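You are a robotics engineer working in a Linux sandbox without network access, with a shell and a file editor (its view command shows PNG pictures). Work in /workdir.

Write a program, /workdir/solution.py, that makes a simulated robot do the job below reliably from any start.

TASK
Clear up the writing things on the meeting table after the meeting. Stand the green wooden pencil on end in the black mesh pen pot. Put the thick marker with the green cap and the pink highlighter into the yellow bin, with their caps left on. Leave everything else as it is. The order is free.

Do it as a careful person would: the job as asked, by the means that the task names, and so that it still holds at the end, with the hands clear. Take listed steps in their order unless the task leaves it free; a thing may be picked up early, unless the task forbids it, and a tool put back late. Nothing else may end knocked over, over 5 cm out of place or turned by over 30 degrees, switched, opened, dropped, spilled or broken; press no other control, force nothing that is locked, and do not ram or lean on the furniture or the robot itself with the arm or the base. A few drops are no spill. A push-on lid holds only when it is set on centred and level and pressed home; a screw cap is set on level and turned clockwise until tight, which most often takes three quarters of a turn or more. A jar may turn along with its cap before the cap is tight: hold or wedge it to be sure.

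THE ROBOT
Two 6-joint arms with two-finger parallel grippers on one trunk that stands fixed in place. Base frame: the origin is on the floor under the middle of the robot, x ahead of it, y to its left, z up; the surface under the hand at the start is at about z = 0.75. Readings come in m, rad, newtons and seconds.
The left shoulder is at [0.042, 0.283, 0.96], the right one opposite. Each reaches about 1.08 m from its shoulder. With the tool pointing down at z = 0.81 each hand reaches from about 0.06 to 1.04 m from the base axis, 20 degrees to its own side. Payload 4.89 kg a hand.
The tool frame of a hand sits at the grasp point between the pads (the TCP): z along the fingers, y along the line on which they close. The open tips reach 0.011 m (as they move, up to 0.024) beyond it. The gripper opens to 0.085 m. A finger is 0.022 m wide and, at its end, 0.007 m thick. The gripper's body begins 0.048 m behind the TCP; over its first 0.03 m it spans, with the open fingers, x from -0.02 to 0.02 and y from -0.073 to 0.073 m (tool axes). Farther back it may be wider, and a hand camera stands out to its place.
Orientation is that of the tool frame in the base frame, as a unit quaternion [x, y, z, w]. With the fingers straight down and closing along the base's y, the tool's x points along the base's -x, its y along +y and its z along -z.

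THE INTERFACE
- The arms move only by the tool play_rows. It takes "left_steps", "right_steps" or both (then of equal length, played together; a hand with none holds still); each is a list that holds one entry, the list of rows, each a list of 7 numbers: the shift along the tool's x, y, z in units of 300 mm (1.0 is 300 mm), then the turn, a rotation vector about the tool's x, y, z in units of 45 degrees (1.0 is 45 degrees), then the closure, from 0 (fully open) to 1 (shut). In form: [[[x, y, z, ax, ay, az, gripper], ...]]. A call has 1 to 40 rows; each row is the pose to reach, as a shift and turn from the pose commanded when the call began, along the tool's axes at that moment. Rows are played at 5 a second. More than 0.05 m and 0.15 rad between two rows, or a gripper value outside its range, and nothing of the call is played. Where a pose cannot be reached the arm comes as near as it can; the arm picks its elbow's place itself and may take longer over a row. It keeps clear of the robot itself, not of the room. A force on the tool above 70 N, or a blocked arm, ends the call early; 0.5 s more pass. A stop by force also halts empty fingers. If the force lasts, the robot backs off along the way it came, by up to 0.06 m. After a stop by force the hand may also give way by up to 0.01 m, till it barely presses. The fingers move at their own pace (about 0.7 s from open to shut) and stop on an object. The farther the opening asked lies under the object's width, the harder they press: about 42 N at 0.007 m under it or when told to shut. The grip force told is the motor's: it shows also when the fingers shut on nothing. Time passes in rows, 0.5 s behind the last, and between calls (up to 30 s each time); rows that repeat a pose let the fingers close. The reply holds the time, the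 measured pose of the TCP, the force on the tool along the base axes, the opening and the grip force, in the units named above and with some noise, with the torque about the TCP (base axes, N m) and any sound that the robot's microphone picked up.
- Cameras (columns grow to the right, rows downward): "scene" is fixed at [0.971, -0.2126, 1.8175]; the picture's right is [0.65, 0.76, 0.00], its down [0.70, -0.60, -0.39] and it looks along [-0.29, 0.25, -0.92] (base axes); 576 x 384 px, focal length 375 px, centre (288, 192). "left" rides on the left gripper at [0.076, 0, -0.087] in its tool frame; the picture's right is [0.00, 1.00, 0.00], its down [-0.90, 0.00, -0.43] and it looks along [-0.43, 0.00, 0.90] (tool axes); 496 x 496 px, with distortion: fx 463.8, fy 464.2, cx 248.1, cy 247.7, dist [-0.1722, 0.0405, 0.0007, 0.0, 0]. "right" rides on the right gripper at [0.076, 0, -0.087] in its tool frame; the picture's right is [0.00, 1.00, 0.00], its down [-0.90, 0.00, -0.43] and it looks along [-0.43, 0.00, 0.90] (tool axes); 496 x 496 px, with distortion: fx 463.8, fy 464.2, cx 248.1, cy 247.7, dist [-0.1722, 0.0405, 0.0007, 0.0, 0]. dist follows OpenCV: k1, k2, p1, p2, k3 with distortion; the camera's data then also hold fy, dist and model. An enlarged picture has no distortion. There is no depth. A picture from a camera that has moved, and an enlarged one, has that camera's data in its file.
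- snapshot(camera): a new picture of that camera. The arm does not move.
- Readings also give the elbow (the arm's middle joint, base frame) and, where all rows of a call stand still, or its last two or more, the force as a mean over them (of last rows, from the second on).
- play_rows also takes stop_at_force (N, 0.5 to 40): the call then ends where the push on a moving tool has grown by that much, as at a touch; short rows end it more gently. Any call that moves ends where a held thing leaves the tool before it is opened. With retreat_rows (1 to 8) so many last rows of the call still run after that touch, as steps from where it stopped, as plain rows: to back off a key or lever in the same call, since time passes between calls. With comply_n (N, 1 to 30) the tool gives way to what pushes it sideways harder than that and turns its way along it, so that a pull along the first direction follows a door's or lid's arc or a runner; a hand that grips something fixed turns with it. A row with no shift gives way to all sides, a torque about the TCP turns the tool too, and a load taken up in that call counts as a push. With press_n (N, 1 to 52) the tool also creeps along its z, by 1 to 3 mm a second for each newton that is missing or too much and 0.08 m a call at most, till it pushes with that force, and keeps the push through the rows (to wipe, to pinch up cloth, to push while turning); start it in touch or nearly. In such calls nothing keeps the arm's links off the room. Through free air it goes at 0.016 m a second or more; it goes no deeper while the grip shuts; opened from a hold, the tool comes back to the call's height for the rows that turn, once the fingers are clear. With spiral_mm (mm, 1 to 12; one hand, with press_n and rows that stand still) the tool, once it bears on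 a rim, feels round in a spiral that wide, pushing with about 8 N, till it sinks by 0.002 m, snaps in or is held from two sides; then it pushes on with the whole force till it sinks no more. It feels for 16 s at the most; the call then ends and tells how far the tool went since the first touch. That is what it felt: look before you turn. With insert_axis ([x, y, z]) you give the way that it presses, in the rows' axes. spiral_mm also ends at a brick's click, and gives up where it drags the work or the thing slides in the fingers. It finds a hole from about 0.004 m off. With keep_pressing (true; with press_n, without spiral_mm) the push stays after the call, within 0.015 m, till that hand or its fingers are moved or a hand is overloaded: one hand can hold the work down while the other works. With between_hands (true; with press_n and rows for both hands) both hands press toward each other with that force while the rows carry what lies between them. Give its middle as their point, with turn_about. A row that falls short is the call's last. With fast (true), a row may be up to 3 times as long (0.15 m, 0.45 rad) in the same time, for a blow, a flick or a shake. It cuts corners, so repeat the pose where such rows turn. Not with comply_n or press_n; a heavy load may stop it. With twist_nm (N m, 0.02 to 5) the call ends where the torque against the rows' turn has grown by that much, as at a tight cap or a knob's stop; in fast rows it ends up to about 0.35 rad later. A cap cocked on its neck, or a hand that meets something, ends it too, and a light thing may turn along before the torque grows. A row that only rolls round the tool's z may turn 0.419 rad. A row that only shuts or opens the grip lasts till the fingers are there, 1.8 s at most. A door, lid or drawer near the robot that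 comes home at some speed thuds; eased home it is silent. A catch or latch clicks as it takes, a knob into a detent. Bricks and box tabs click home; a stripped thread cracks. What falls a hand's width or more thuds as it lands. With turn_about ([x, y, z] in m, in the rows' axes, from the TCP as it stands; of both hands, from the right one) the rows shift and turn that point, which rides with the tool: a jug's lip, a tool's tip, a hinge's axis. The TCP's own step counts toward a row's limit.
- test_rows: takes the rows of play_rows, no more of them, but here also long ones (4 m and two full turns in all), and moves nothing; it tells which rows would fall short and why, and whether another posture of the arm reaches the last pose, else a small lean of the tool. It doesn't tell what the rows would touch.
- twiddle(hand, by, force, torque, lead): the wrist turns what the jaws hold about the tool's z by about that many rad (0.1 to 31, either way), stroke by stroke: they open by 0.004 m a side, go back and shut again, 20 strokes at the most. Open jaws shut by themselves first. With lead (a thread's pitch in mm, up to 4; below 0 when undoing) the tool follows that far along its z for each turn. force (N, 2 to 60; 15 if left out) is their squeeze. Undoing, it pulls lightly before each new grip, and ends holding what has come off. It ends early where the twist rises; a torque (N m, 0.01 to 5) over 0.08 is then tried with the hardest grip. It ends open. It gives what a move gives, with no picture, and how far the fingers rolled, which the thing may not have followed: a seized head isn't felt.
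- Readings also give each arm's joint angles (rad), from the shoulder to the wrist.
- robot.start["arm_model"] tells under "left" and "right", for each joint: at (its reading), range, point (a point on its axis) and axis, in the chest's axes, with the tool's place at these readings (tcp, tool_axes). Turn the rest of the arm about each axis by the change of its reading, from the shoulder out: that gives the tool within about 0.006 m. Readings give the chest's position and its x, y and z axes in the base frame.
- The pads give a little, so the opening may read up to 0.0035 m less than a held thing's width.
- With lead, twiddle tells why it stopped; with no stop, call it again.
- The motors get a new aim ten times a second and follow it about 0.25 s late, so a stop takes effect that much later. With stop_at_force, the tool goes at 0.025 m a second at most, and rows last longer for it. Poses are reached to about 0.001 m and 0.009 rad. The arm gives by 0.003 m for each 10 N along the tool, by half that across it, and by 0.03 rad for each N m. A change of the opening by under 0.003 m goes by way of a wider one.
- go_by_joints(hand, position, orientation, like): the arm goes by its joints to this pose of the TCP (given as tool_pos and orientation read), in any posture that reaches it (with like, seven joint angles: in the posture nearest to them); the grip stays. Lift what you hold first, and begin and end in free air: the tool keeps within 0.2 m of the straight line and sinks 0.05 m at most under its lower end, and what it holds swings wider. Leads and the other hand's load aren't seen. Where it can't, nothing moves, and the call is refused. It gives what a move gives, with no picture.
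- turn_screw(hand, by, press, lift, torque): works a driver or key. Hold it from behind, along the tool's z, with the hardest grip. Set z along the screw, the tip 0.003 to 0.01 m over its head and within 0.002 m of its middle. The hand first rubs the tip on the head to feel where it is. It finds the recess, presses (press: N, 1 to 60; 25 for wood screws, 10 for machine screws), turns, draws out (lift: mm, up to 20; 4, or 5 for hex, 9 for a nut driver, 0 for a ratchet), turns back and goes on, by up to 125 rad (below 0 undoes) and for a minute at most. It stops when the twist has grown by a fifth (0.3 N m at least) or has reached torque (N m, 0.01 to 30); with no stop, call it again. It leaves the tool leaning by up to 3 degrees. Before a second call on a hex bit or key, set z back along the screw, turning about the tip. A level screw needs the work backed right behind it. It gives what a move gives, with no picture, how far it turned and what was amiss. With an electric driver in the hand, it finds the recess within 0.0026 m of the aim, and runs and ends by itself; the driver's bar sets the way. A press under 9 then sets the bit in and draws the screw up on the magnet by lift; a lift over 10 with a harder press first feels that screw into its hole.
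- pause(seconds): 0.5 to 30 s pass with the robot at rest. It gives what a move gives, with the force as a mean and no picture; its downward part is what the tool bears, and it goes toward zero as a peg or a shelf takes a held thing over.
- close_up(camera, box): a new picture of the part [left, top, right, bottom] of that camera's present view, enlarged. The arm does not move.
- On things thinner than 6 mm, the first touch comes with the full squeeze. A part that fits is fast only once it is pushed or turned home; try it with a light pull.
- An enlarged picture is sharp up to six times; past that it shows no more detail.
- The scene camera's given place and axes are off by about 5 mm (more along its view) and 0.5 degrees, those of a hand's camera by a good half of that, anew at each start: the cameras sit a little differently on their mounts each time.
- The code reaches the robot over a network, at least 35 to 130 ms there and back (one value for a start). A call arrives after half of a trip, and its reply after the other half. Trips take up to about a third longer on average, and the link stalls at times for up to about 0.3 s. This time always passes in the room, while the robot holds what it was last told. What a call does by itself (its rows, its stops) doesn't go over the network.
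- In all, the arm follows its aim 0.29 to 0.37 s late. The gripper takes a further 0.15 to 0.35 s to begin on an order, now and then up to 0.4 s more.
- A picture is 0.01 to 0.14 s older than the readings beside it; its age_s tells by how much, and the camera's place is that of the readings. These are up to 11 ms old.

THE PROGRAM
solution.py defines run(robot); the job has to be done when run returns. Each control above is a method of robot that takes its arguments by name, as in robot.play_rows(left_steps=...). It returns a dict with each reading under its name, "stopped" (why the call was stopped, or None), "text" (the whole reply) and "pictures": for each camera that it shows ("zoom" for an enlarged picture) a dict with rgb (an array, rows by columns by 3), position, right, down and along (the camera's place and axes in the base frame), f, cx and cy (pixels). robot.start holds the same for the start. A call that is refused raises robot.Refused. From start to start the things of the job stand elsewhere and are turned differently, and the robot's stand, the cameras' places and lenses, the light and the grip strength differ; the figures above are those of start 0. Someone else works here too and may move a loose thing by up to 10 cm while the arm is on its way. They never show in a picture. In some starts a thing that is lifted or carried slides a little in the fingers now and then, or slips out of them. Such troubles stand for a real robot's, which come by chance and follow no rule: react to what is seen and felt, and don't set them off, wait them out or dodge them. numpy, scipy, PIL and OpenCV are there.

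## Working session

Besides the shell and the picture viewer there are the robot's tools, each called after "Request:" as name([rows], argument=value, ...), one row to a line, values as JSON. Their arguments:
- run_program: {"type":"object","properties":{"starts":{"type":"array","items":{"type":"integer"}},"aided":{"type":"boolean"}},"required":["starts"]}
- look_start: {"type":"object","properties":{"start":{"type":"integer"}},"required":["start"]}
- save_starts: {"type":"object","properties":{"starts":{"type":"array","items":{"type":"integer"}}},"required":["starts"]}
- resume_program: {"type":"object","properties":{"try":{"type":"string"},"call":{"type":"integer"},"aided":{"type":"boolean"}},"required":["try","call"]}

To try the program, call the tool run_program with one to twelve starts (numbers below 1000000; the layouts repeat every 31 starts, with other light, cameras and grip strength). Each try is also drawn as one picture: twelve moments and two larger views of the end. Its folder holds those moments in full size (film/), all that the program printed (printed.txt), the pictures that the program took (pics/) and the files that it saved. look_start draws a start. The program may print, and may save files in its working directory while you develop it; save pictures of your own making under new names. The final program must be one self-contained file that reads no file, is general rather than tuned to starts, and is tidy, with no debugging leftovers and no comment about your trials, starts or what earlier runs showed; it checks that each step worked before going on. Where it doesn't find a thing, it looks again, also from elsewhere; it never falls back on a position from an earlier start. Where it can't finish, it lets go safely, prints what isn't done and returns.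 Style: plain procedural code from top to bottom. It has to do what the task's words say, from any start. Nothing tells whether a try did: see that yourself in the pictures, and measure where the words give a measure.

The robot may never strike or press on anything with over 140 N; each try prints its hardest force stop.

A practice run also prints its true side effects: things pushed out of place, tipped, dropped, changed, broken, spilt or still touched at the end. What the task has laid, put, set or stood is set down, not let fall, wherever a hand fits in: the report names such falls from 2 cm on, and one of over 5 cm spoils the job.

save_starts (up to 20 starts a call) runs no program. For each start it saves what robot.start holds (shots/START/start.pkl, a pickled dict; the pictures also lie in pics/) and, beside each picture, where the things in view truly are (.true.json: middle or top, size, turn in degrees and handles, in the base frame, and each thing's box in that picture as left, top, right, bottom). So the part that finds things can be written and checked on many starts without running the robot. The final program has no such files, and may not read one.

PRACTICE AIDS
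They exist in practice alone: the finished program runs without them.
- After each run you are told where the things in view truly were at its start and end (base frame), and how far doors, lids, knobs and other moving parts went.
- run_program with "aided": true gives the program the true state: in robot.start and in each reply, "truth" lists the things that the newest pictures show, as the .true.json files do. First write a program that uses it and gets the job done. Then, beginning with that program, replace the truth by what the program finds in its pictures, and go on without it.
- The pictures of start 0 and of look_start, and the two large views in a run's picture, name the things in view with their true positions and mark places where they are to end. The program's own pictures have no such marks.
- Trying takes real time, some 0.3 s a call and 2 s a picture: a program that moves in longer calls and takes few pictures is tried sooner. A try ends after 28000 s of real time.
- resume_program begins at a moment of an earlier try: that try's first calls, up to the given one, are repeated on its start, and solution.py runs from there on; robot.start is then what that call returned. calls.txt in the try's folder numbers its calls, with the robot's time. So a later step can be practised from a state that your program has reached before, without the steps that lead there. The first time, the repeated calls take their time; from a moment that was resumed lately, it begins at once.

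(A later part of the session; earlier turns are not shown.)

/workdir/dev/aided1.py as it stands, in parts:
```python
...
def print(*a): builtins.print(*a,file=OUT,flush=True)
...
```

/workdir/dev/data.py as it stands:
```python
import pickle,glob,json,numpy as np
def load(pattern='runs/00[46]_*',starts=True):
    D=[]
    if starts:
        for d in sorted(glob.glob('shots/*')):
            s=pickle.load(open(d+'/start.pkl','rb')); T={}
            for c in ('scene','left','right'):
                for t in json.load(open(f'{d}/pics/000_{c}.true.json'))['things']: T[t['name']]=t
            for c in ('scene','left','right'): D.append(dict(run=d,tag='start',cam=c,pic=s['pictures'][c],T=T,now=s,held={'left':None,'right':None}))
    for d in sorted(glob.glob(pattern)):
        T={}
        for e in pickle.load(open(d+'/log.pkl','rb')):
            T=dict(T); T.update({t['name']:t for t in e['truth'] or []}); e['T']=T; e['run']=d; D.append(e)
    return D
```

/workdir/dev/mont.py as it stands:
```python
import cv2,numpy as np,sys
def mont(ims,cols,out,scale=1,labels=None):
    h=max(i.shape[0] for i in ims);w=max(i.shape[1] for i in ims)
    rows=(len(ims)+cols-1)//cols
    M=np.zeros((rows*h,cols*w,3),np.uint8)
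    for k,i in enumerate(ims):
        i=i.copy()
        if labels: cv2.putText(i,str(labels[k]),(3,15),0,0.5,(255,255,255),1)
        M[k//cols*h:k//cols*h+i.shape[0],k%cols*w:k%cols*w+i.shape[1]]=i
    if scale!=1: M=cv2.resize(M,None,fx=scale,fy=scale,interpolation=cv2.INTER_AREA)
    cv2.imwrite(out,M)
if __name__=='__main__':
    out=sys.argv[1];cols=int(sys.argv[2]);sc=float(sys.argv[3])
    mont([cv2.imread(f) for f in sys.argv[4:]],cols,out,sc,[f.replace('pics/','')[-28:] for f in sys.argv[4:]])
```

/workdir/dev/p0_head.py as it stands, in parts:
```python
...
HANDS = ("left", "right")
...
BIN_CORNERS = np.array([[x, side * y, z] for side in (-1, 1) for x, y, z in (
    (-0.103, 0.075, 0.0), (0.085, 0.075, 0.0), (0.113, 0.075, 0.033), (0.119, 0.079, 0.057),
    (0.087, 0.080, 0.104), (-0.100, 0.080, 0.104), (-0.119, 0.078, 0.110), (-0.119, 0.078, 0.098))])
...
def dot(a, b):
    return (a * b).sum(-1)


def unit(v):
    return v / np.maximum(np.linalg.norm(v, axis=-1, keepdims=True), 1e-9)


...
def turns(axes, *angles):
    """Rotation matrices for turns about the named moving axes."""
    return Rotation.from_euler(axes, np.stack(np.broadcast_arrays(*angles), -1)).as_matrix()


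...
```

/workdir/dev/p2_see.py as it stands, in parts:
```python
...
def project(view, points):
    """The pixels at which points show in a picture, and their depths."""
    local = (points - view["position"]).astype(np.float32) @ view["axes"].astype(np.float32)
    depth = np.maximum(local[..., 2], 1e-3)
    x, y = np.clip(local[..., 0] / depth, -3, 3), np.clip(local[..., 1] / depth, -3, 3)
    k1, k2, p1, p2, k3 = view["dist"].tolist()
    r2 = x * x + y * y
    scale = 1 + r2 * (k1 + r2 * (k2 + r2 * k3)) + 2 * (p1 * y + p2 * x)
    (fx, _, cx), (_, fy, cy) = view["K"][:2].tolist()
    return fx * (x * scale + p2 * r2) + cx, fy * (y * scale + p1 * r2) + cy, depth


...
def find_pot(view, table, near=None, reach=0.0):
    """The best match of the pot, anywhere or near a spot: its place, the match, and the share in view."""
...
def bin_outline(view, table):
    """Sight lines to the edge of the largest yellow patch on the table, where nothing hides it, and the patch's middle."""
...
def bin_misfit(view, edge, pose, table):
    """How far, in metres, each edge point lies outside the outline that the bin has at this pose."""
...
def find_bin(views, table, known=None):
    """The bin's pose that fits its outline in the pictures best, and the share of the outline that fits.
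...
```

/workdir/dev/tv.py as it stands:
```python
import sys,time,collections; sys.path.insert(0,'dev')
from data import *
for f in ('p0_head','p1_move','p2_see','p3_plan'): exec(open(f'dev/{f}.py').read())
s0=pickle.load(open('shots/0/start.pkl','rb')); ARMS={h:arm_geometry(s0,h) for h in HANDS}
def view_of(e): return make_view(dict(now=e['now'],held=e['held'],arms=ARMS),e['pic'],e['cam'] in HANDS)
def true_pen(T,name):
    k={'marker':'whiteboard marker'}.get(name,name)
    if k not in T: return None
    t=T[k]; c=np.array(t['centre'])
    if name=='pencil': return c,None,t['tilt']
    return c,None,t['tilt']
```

```bash
cd /workdir && cat > dev/tv_pot.py <<'E'
exec(open('dev/tv.py').read())
D=load(); R=collections.defaultdict(list); t0=time.time()
for e in D:
    if not any(e['tag'].startswith(k) for k in('start','zoom table','check pot','view pot','down pot','out pot','over pot','zoom over pot','zoom end pot','end','hover pencil')): continue
    if 'pen pot' not in e['T']: continue
    v=view_of(e); tp=np.array(e['T']['pen pot']['centre'][:2])
    near=None if e['tag'] in('start','zoom table','end') else tp+[0.03,-0.02]
    spot,m,share=find_pot(v,0.75,near,0.13)
    err=np.inf if spot is None else np.linalg.norm(spot-tp)
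    R[e['tag'],'hand' if e['cam'] in HANDS else e['cam']].append((m,err,share,e['run'],e['tag'],e['cam']))
print(time.time()-t0)
for k,L in sorted(R.items()):
    ok=[l for l in L if l[1]<0.03]; bad=sorted([l for l in L if l[1]>=0.03],key=lambda l:-l[0])
    print(k,'right',len(ok),'wrong',len(bad))
    print('    ok ',[(round(l[0],2),round(float(l[1])*1e3),round(l[2],1)) for l in sorted(ok)[:12]])
    print('    bad',[(round(l[0],2),round(float(l[1]),2),round(l[2],1),l[3][-7:]) for l in bad[:5]])
E
python3 dev/tv_pot.py
```

```text
40.07744646072388
('check pot', 'hand') right 9 wrong 0
    ok  [(0.76, 5, 1.0), (0.84, 2, 1.0), (0.85, 4, 1.0), (0.88, 4, 1.0), (0.89, 1, 1.0), (0.9, 5, 1.0), (0.91, 1, 1.0), (0.93, 1, 1.0), (0.96, 4, 1.0)]
    bad []
('down pot', 'hand') right 1 wrong 8
    ok  [(0.23, 1, 0.2)]
    bad [(0.2, 0.06, 0.4, '_start3'), (0.16, 0.03, 0.3, 'start10'), (0.14, 0.07, 0.3, '_start7'), (0.14, 0.08, 0.2, '_start8'), (0.13, 0.09, 0.2, '_start5')]
('end', 'scene') right 9 wrong 0
    ok  [(0.55, 15, 1.0), (0.7, 8, 1.0), (0.73, 7, 1.0), (0.73, 12, 1.0), (0.78, 13, 1.0), (0.79, 7, 1.0), (0.8, 11, 1.0), (0.81, 6, 1.0), (0.88, 7, 1.0)]
    bad []
('hover pencil', 'hand') right 6 wrong 3
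    ok  [(0.46, 9, 0.5), (0.58, 15, 1.0), (0.58, 21, 1.0), (0.59, 24, 1.0), (0.62, 19, 1.0), (0.64, 15, 1.0)]
    bad [(0.64, 0.03, 1.0, '_start9'), (0.55, 0.04, 1.0, '_start7'), (0.53, 0.03, 1.0, 'start12')]
('out pot', 'hand') right 9 wrong 0
    ok  [(0.3, 4, 0.3), (0.33, 3, 0.4), (0.48, 5, 0.6), (0.49, 2, 0.6), (0.51, 6, 0.6), (0.53, 6, 0.6), (0.55, 3, 0.6), (0.57, 6, 0.7), (0.61, 2, 0.8)]
    bad []
('over pot', 'hand') right 0 wrong 9
    ok  []
    bad [(0.2, 0.13, 0.4, 'start10'), (0.16, 0.17, 0.8, '_start3'), (0.16, 0.12, 0.3, '_start7'), (0.15, 0.14, 0.3, 'start11'), (0.14, 0.12, 0.3, '_start9')]
('over pot', 'scene') right 8 wrong 1
    ok  [(0.41, 7, 0.5), (0.42, 7, 0.6), (0.47, 8, 0.7), (0.49, 21, 0.8), (0.52, 8, 0.7), (0.69, 8, 0.9), (0.74, 7, 0.9), (0.79, 11, 0.9)]
    bad [(0.18, 0.16, 1.0, 'start11')]
('start', 'hand') right 20 wrong 20
    ok  [(0.51, 2, 0.8), (0.52, 4, 0.6), (0.55, 2, 0.9), (0.59, 7, 1.0), (0.63, 8, 0.8), (0.64, 3, 0.9), (0.64, 6, 0.9), (0.65, 5, 1.0), (0.66, 5, 1.0), (0.68, 6, 1.0), (0.7, 3, 1.0), (0.7, 2, 1.0)]
    bad [(0.34, 0.42, 1.0, 'shots/3'), (0.33, 0.36, 0.9, 'shots/0'), (0.32, 0.4, 0.9, 'hots/14'), (0.3, 0.52, 0.8, 'shots/5'), (0.3, 0.4, 1.0, 'shots/1')]
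('start', 'scene') right 20 wrong 0
    ok  [(0.53, 6, 0.7), (0.54, 18, 1.0), (0.7, 5, 1.0), (0.72, 10, 1.0), (0.75, 8, 1.0), (0.76, 4, 1.0), (0.77, 8, 1.0), (0.78, 8, 1.0), (0.78, 2, 1.0), (0.79, 4, 1.0), (0.8, 6, 1.0), (0.8, 5, 1.0)]
    bad []
('view pot', 'hand') right 9 wrong 0
    ok  [(0.65, 4, 1.0), (0.84, 3, 1.0), (0.88, 3, 1.0), (0.89, 1, 1.0), (0.91, 4, 1.0), (0.92, 4, 1.0), (0.93, 4, 1.0), (0.93, 2, 1.0), (0.95, 3, 1.0)]
    bad []
('zoom end pot', 'zoom') right 8 wrong 0
    ok  [(0.55, 19, 1.0), (0.58, 7, 1.0), (0.63, 9, 1.0), (0.69, 12, 1.0), (0.77, 7, 1.0), (0.79, 6, 1.0), (0.83, 12, 1.0), (0.86, 7, 1.0)]
    bad []
('zoom over pot', 'zoom') right 6 wrong 2
    ok  [(0.32, 9, 0.5), (0.44, 7, 0.6), (0.47, 7, 0.7), (0.71, 8, 0.9), (0.75, 7, 0.9), (0.78, 12, 0.9)]
    bad [(0.39, 0.04, 0.9, '_start3'), (0.2, 0.15, 1.0, 'start11')]
('zoom table', 'zoom') right 21 wrong 3
    ok  [(0.49, 6, 0.7), (0.57, 18, 1.0), (0.58, 18, 0.8), (0.67, 5, 1.0), (0.67, 7, 1.0), (0.68, 7, 1.0), (0.68, 7, 1.0), (0.69, 10, 1.0), (0.71, 5, 1.0), (0.71, 5, 1.0), (0.72, 8, 1.0), (0.75, 6, 1.0)]
    bad [(0.27, 0.58, 1.0, 'start10'), (0.27, 0.51, 0.9, 'start11'), (0.26, 0.34, 1.0, '_start3')]
```

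```bash
cd /workdir && cat > dev/tv_bin.py <<'E'
exec(open('dev/tv.py').read())
D=load(); R=collections.defaultdict(list); t0=time.time()
for e in D:
    if not any(e['tag'].startswith(k) for k in('zoom table','check bin','view bin','over bin','zoom over bin')) and (e['tag'],e['cam'])!=('start','scene'): continue
    v=view_of(e); t=e['T']['parts bin']; tp=np.array([*t['centre'][:2],np.radians(t['yaw'])])
    pose,share=find_bin([v],0.75, tp if 'over' in e['tag'] else None)
    if pose is None: err=(999,999,999)
    else:
        d=(pose[:2]-tp[:2])@turns('ZYX',tp[2],0,0)[:2,:2]*1e3; err=(round(d[0]),round(d[1]),round(np.degrees((pose[2]-tp[2]+np.pi)%(2*np.pi)-np.pi)))
    R[e['tag'],'hand' if e['cam'] in HANDS else e['cam']].append((round(share,2),err))
print(time.time()-t0)
for k,L in sorted(R.items()): print(k,L)
E
python3 dev/tv_bin.py
```

```text
10.244182825088501
('check bin', 'hand') [(0.86, (3, 0, -1)), (0.97, (3, 2, -1)), (0.98, (2, -2, 0)), (0.96, (0, 4, 1)), (0.99, (2, 4, 0)), (0.99, (0, 3, 0)), (0.94, (-3, 1, -1)), (0.93, (-3, 1, -1)), (0.74, (-3, -3, -1)), (0.77, (-2, -3, -1)), (0.85, (-3, 0, 0)), (0.99, (1, -3, 0)), (0.83, (-16, -3, -180)), (0.84, (-20, -5, -179)), (0.75, (2, 2, -1)), (0.9, (-1, 1, 0)), (0.85, (3, -6, 1)), (0.85, (2, -6, 1))]
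('over bin', 'hand') [(0.67, (1, 1, -1)), (0.47, (-2, 3, 3)), (0.5, (0, -3, 0)), (0.45, (2, 3, 1)), (0.42, (4, 2, 1)), (0.12, (-43, 21, 49)), (0.77, (-2, -2, 0)), (0.51, (-33, -14, 3)), (0.59, (0, -1, 1)), (0.52, (-1, 2, 0)), (0.56, (45, 5, 0)), (0.23, (-22, 34, -27)), (0.51, (7, -3, 1)), (0.18, (-89, 85, -48)), (0.57, (0, 2, -10)), (0.19, (35, -57, 44)), (0.31, (60, -3, 1)), (0.22, (-12, -22, 18))]
('over bin', 'scene') [(0.99, (14, 4, 0)), (0.8, (14, 3, 0)), (1.0, (8, 1, 1)), (0.0, (999, 999, 999)), (0.92, (-6, -2, 1)), (1.0, (-3, -2, 0)), (0.85, (1, -3, 0)), (0.86, (0, -2, 0)), (0.95, (-15, -10, 0)), (0.98, (-16, -9, 0)), (1.0, (3, 0, 0)), (0.91, (3, -2, 0)), (1.0, (-4, 5, -1)), (0.63, (-4, 8, 0)), (1.0, (6, -6, 0)), (0.87, (5, -5, 0)), (1.0, (0, -4, 1)), (0.82, (0, -3, 1))]
('start', 'scene') [(1.0, (14, 3, 0)), (1.0, (-11, -3, 180)), (1.0, (7, 3, 2)), (1.0, (-4, 0, 0)), (1.0, (-1, -3, 0)), (1.0, (-11, 0, 180)), (1.0, (8, -9, 0)), (1.0, (-2, 1, 179)), (1.0, (4, -3, 0)), (1.0, (-11, -3, 0)), (0.78, (-7, -1, 0)), (1.0, (4, -5, -1)), (1.0, (4, -8, 0)), (1.0, (-14, -8, -1)), (1.0, (-7, 4, 179)), (1.0, (-2, 0, 180)), (1.0, (-4, -2, 1)), (1.0, (-6, 6, 0)), (1.0, (-3, -6, 180)), (1.0, (-9, -5, -180))]
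('view bin', 'hand') [(0.96, (1, -1, -1)), (0.86, (3, 0, -1)), (1.0, (0, -2, 0)), (1.0, (-4, -4, 0)), (0.99, (2, 4, 0)), (0.98, (-1, 0, 0)), (0.98, (4, 2, 0)), (0.94, (-3, 1, 0)), (0.74, (-2, -3, 0)), (0.75, (-2, -3, -1)), (0.84, (-3, 0, 0)), (0.98, (5, 2, 0)), (0.78, (0, -5, 0)), (0.82, (-16, -3, -180)), (0.76, (3, 2, -1)), (1.0, (2, -1, 0)), (0.84, (3, -6, 1)), (0.85, (3, -6, 1))]
('zoom over bin', 'zoom') [(0.99, (7, 5, 1)), (0.0, (999, 999, 999)), (0.88, (-6, 0, 1)), (0.98, (-3, 0, 0)), (0.84, (0, -4, 0)), (0.83, (0, -3, 0)), (0.99, (-15, -8, -1)), (0.99, (-16, -8, 0)), (1.0, (6, 0, 0)), (0.88, (6, 0, 0)), (1.0, (-4, 6, 0)), (0.63, (-4, 7, 0)), (0.99, (5, -7, 0)), (0.86, (4, -6, 0)), (0.99, (-1, -5, 0)), (0.84, (-1, -5, 0))]
('zoom table', 'zoom') [(1.0, (7, 4, 1)), (0.64, (5, 0, 0)), (0.0, (999, 999, 999)), (1.0, (-4, 0, 0)), (0.95, (-6, -1, 1)), (0.76, (-4, -2, 1)), (1.0, (-1, -3, 0)), (1.0, (-1, -3, 0)), (1.0, (-1, -3, 0)), (1.0, (-14, -8, -1)), (1.0, (-28, -7, 178)), (0.45, (7, -15, 174)), (1.0, (6, 0, 0)), (1.0, (5, 0, 0)), (0.54, (-46, -1, -180)), (1.0, (-5, 6, 0)), (1.0, (-4, 7, 0)), (0.57, (-4, 7, 0)), (1.0, (4, -7, 0)), (0.78, (5, -6, 0)), (0.62, (4, -5, 1)), (1.0, (-2, -5, 0)), (0.74, (-9, -4, 180)), (0.75, (-9, -4, 180))]
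```

```bash
cd /workdir && cat > dev/t3.py <<'E'
exec(open('dev/tv.py').read())
from mont import mont
def draw_bin(im,v,pose,col,k=1):
    C=BIN_CORNERS@turns('ZYX',pose[2],0,0).T+[pose[0],pose[1],0.75]
    n=len(C)//2
    E=[(i,(i+1)%n) for i in range(n)]+[(n+i,n+(i+1)%n) for i in range(n)]+[(i,i+n) for i in range(n)]
    for a,b in E:
        u,w,_=project(v,np.linspace(C[a],C[b],12)); cv2.polylines(im,[np.round(np.c_[u+.5,w+.5]*k).astype(np.int32)],False,col,1)
D=load(starts=False); ims=[];lab=[]
for e in D:
    if e['tag']=='view bin' and e['run'][-2:] in('t7','t5','t9'):
        v=view_of(e); t=e['T']['parts bin']; tp=np.array([*t['centre'][:2],np.radians(t['yaw'])])
        pose,share=find_bin([v],0.75,tp)
        im=cv2.resize(e['pic']['rgb'][...,::-1],None,fx=1.4,fy=1.4,interpolation=cv2.INTER_CUBIC); im=np.clip(im*1.3,0,255).astype(np.uint8)
        draw_bin(im,v,pose,(255,0,0),1.4); ims.append(im); lab.append(f"{e['run']} {share:.2f}")
mont(ims,3,'dev/m1.png',1,lab)
E
python3 dev/t3.py
```

```text
(no output)
```

View /workdir/dev/m1.png

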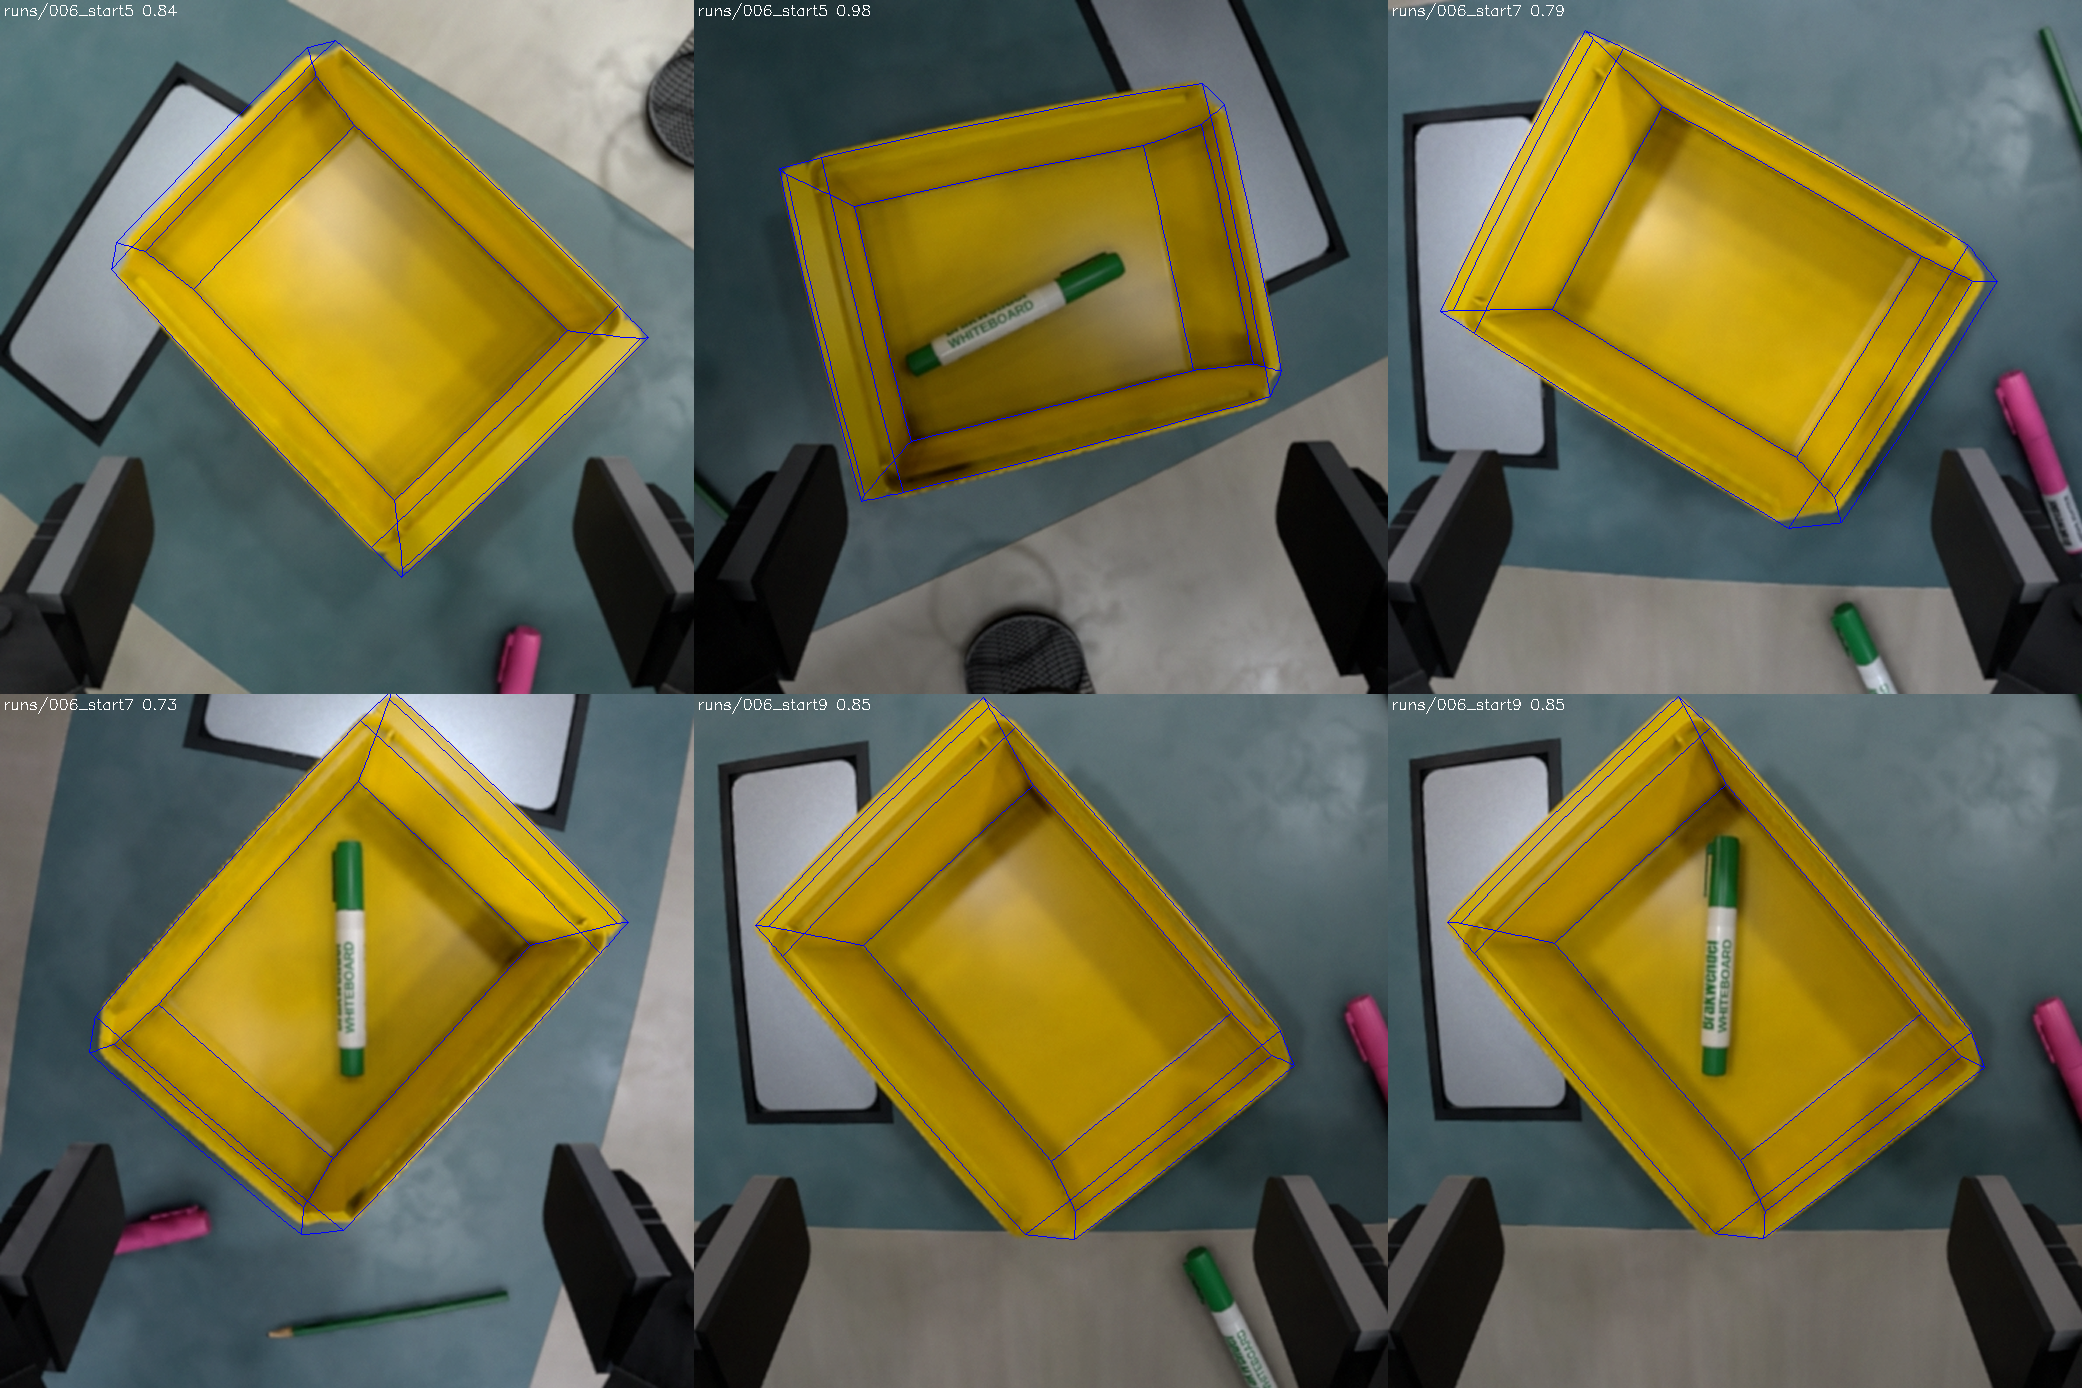

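```bash
cd /workdir && cat > dev/fitbin.py <<'E'
exec(open('dev/tv.py').read())
from scipy.sparse import lil_matrix
D=load(); V=[]
for e in D:
    if e['tag'] in('view bin','check bin') or (e['cam'] in HANDS and e['tag'] in ('view pot','check pot','hover highlighter','hover marker')):
        v=view_of(e); o=bin_outline(v,0.75)
        if o is None: continue
        t=e['T']['parts bin']; tp=np.array([*t['centre'][:2],np.radians(t['yaw'])])
        V.append((v,o[0],tp,e['run']+e['cam'],e['tag']))
print(len(V))
cams=sorted({x[3] for x in V})
C0=np.array([(-0.103, 0.075, 0.0), (0.085, 0.075, 0.0), (0.113, 0.075, 0.033), (0.119, 0.079, 0.057),
    (0.087, 0.080, 0.104), (-0.100, 0.080, 0.104), (-0.119, 0.078, 0.110), (-0.119, 0.078, 0.098)])
def mis(v,edge,pose,C,off,rot):
    C=np.vstack([C*[1,-1,1],C])
    corners=C@turns("ZYX",pose[2],0,0).T+[pose[0],pose[1],0.75]
    local=((corners-v['position'])@v['axes']+off)@Rotation.from_rotvec(rot).as_matrix()
    flat=local[:,:2]/local[:,2:]; ds=[]
    for part in (flat[:8],flat[8:],np.delete(flat,[4,12],0)):
        hull=part[cv2.convexHull(part.astype(np.float32),returnPoints=False)[:,0]]
        sides=unit(np.roll(hull,-1,0)-hull); n=np.c_[sides[:,1],-sides[:,0]]
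        ds.append((edge@n.T-dot(hull,n)).max(1))
    return np.min(ds,0)*local[:,2].mean()
def res(x):
    C=C0+x[:24].reshape(8,3); K=x[24:24+6*len(cams)].reshape(-1,6); P=x[24+6*len(cams):].reshape(-1,3); r=[]
    for (v,edge,tp,c,_),dp in zip(V,P):
        k=K[cams.index(c)]; r.append(mis(v,edge[::2],tp+dp,C,k[:3],k[3:])/0.002)
    return np.concatenate(r+[x[:24]/0.004,(K/[.003,.003,.005,.005,.005,.005]).ravel(),(P/[.0004,.0004,.005]).ravel()])
x0=np.zeros(24+6*len(cams)+3*len(V))
f=least_squares(res,x0,loss='soft_l1',x_scale=0.003,max_nfev=25)
print(np.round(C0+f.x[:24].reshape(8,3),4)); print(np.percentile(np.abs(f.fun)*2,[50,90,99]))
K=f.x[24:24+6*len(cams)].reshape(-1,6)
for c,k in zip(cams,K): print(c,np.round(k[:3]*1e3,1),np.round(np.degrees(k[3:]),2))
E
python3 dev/fitbin.py
```

```text
50
[[-0.099   0.0754 -0.0061]
 [ 0.0844  0.0745 -0.0035]
 [ 0.1174  0.0756  0.036 ]
 [ 0.1095  0.0662  0.0713]
 [ 0.0787  0.0757  0.1099]
 [-0.0878  0.0739  0.1156]
 [-0.1048  0.069   0.122 ]
 [-0.0933  0.0642  0.1374]]
[ 0.45975857  3.03186486 52.28546592]
runs/004_start0left [ -2.5   0.5 -13.3] [ 0.24 -0.21 -0.27]
runs/006_start10left [ -0.9   1.5 -14.5] [-0.03  0.01  0.01]
runs/006_start10right [  1.4  -2.6 -14.2] [-0.05 -0.27  0.15]
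runs/006_start11left [ -2.3  -1.  -18.7] [0.62 0.13 0.1 ]
runs/006_start11right [ -2.7  -0.8 -16.4] [-0.09  0.13  0.07]
runs/006_start12left [  1.    0.4 -18.2] [ 0.57 -0.16 -0.12]
runs/006_start3left [  0.5   5.4 -21.3] [ 0.19  0.   -0.26]
runs/006_start3right [ -1.1   1.6 -17. ] [-1.49 -0.42 -0.71]
runs/006_start5left [  6.   15.1 -11.4] [-1.43  0.02  0.04]
runs/006_start5right [  3.9  -3.7 -17.8] [ 0.53  0.28 -0.36]
runs/006_start7left [ -7.1  -0.8 -11.5] [ 0.34 -0.5   0.32]
runs/006_start8left [  2.3   3.5 -23. ] [ 0.26  0.06 -0.57]
runs/006_start8right [  0.3   1.2 -17.1] [-0.37 -0.23 -0.41]
runs/006_start9left [ -5.4   6.  -19.7] [ 0.12 -0.41 -0.15]
```

```bash
cd /workdir && python3 - <<'E'
s=open('dev/fitbin.py').read()
s=s.replace("r.append(mis(v,edge[::2],tp+dp,C,k[:3],k[3:])/0.002)","m=mis(v,edge[::2],tp+dp,C,k[:3],k[3:])/0.0015; r.append(0.35*np.sign(m)*np.sqrt(np.log1p(m*m)))")
s=s.replace("x[:24]/0.004","x[:24]/np.array([[.002,.002,.0002],[.002,.002,.0002],[.002,.002,.002],[.001,.002,.002],[.003,.001,.001],[.003,.001,.001],[.0005,.002,.0003],[.001,.002,.002]]).ravel()").replace("loss='soft_l1',","")
s+='''
x=f.x; C=C0+x[:24].reshape(8,3); P=x[24+6*len(cams):].reshape(-1,3)
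for (v,edge,tp,c,tag),dp in zip(V,P):
    k=K[cams.index(c)]; m=mis(v,edge,tp+dp,C,k[:3],k[3:])*1e3; print(c,tag,len(m),np.round(np.percentile(m,[2,10,50,90,98]),1))
'''
open('dev/fitbin.py','w').write(s)
E
python3 dev/fitbin.py
```

```text
50
[[-9.930e-02  7.400e-02  0.000e+00]
 [ 8.180e-02  7.320e-02  1.000e-04]
 [ 1.137e-01  7.450e-02  3.250e-02]
 [ 1.189e-01  7.580e-02  5.570e-02]
 [ 8.300e-02  8.140e-02  1.046e-01]
 [-9.830e-02  8.110e-02  1.049e-01]
 [-1.178e-01  7.640e-02  1.098e-01]
 [-1.185e-01  7.700e-02  9.860e-02]]
[0.26934942 0.81429735 1.9295715 ]
runs/004_start0left [-0.7  0.9  3.3] [ 0.08  0.19 -0.22]
runs/006_start10left [-1.6  0.5  1.8] [-0.01 -0.    0.01]
runs/006_start10right [ 1.7 -2.7  1.9] [-0.14 -0.17  0.12]
runs/006_start11left [-4.2 -0.5 -0.7] [-0.01  0.16  0.1 ]
runs/006_start11right [-1.6 -1.4 -0.1] [-0.05  0.05 -0.11]
runs/006_start12left [ 1.7 -1.5 -3.7] [ 0.77 -0.1   0.  ]
runs/006_start3left [ 0.4  2.  -5.3] [ 0.18  0.11 -0.27]
runs/006_start3right [-1.8  1.3  1. ] [0.16 0.09 0.09]
runs/006_start5left [2.4 3.7 4.4] [-0.15 -0.15 -0.01]
runs/006_start5right [ 2.6 -2.  -0.2] [ 0.1  -0.08  0.09]
runs/006_start7left [-4.6  0.4  5.6] [0.06 0.04 0.24]
runs/006_start8left [ 1.7  3.4 -6.9] [ 0.22  0.   -0.24]
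runs/006_start8right [-0.5 -0.8 -0.9] [-0.17 -0.04 -0.13]
runs/006_start9left [-3.3  5.3 -3.2] [0.33 0.03 0.28]
runs/004_start0left view bin 217 [-1.9 -1.2  0.2  1.8  2.3]
runs/004_start0left check bin 214 [-15.5  -3.4  -0.    0.5   0.9]
runs/004_start0left view bin 214 [-15.6  -2.9   0.    0.6   0.9]
runs/004_start0left hover highlighter 168 [-25.6 -16.2   0.1   2.5   3.8]
runs/004_start0left check bin 215 [-2.2 -1.6  0.1  1.3  1.8]
runs/006_start10left view bin 206 [-2.  -1.1  0.1  0.9  1.5]
runs/006_start10left check bin 219 [-1.7 -1.   0.1  0.8  1.5]
runs/006_start10right view bin 209 [-1.9 -1.2 -0.1  0.7  1.4]
runs/006_start10right check bin 223 [-1.8 -0.7  0.1  0.7  1.3]
runs/006_start11left view bin 206 [-1.4 -0.8 -0.   0.7  1.2]
runs/006_start11left check bin 207 [-1.5 -0.8  0.   0.7  1.3]
runs/006_start11right view bin 216 [-1.5 -1.1 -0.1  0.7  1.1]
runs/006_start11right hover highlighter 130 [-2.3 -2.   0.1  0.7  1. ]
runs/006_start11right check bin 213 [-2.3 -1.2 -0.1  0.7  1.2]
runs/006_start11left view pot 146 [-89.1 -79.9  -0.6   0.1   0.3]
runs/006_start11left check pot 198 [-67.5 -50.4   0.1   0.7   0.9]
runs/006_start12left view bin 210 [-2.7 -1.9 -0.7  1.2  1.5]
runs/006_start12left hover marker 224 [-2.6 -2.3 -1.3 -0.5  0.1]
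runs/006_start12left check bin 241 [-11.9  -1.9  -0.6   0.4   1. ]
runs/006_start12left view bin 244 [-11.4  -2.   -0.6   0.6   1.2]
runs/006_start12left hover highlighter 190 [-1.9 -1.6 -0.6  2.4  3.1]
runs/006_start12left check bin 238 [-12.3  -2.   -0.6   0.5   1.3]
runs/006_start3left view bin 203 [-1.  -0.6  0.1  0.7  1.3]
runs/006_start3left check bin 249 [-1.2 -0.7  0.1  0.7  1. ]
runs/006_start3left view bin 247 [-1.3 -0.7 -0.   0.5  0.9]
runs/006_start3left check bin 205 [-2.2 -2.  -0.2  2.5  2.8]
runs/006_start3right view pot 199 [-27.1  -9.8  -0.2   1.2   2. ]
runs/006_start3right check pot 190 [-72.7 -54.1 -20.2   0.9   1.7]
runs/006_start5left view bin 202 [-2.  -0.8  0.2  0.9  1. ]
runs/006_start5left hover marker 175 [-15.4  -6.9   0.5   2.2   2.9]
runs/006_start5left check bin 201 [-2.1 -0.7  0.2  0.7  0.9]
runs/006_start5right view bin 208 [-2.3 -1.5 -0.2  0.9  1.5]
runs/006_start5right check bin 210 [-1.3 -0.7 -0.1  0.6  0.9]
runs/006_start5right view pot 171 [-58.7 -52.9  -0.2   0.4   0.6]
runs/006_start5right check pot 185 [-73.6 -66.6  -5.    0.5   2.3]
runs/006_start7left view bin 235 [-1.1 -0.9 -0.1  1.1  1.6]
runs/006_start7left check bin 220 [-13.1  -2.7  -0.2   1.    2. ]
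runs/006_start7left view bin 221 [-13.1  -2.4  -0.2   1.4   2.1]
runs/006_start7left hover highlighter 127 [-60.1 -54.7  -5.    1.8   2.1]
runs/006_start7left check bin 225 [-14.   -1.7   0.1   0.8   1.2]
runs/006_start8left view bin 212 [-1.9 -1.2  0.2  1.2  1.7]
runs/006_start8left check bin 213 [-2.6 -1.2  0.1  1.3  1.5]
runs/006_start8right view bin 239 [-1.4 -1.   0.3  0.9  1.2]
runs/006_start8right check bin 240 [-14.2  -2.8   0.1   0.9   1.2]
runs/006_start8right view pot 196 [-11.4  -3.7   0.3   0.9   1.1]
runs/006_start9left view bin 217 [-1.3 -0.9  0.1  0.8  1.3]
runs/006_start9left check bin 215 [-1.9 -0.8  0.   0.7  1.4]
runs/006_start9left view bin 217 [-1.6 -0.7  0.   0.8  1.3]
runs/006_start9left hover highlighter 162 [-2.8 -2.4 -0.7  2.1  2.4]
runs/006_start9left check bin 212 [-1.8 -0.7  0.   0.9  1.4]
```

```bash
cd /workdir && cat > dev/t4.py <<'E'
exec(open('dev/tv.py').read())
from mont import mont
D=load(starts=False); ims=[];lab=[]
for e in D:
    if e['tag']=='over bin' and e['cam'] in HANDS:
        v=view_of(e); t=e['T']['parts bin']; tp=np.array([*t['centre'][:2],np.radians(t['yaw'])])
        im=e['pic']['rgb'][...,::-1].copy()
        cs=cv2.findContours((v['free']<0.5).astype(np.uint8),cv2.RETR_LIST,cv2.CHAIN_APPROX_NONE)[0]; cv2.drawContours(im,cs,-1,(255,255,255),1)
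        o=bin_outline(v,0.75)
        if o is not None:
            m=bin_misfit(v,o[0],tp,0.75); P=np.c_[o[0],np.ones(len(o[0]))]@v['axes'].T+v['position']; u,w,_=project(v,P)
            for a,b,c in zip(u,w,m): cv2.circle(im,(int(a),int(b)),2,(255,0,0) if abs(c)<0.008 else (0,0,255),-1)
        ims.append(im); lab.append(f"{e['run']}")
mont(ims,6,'dev/m1.png',0.66,lab)
E
python3 dev/t4.py
```

```text
(no output)
```

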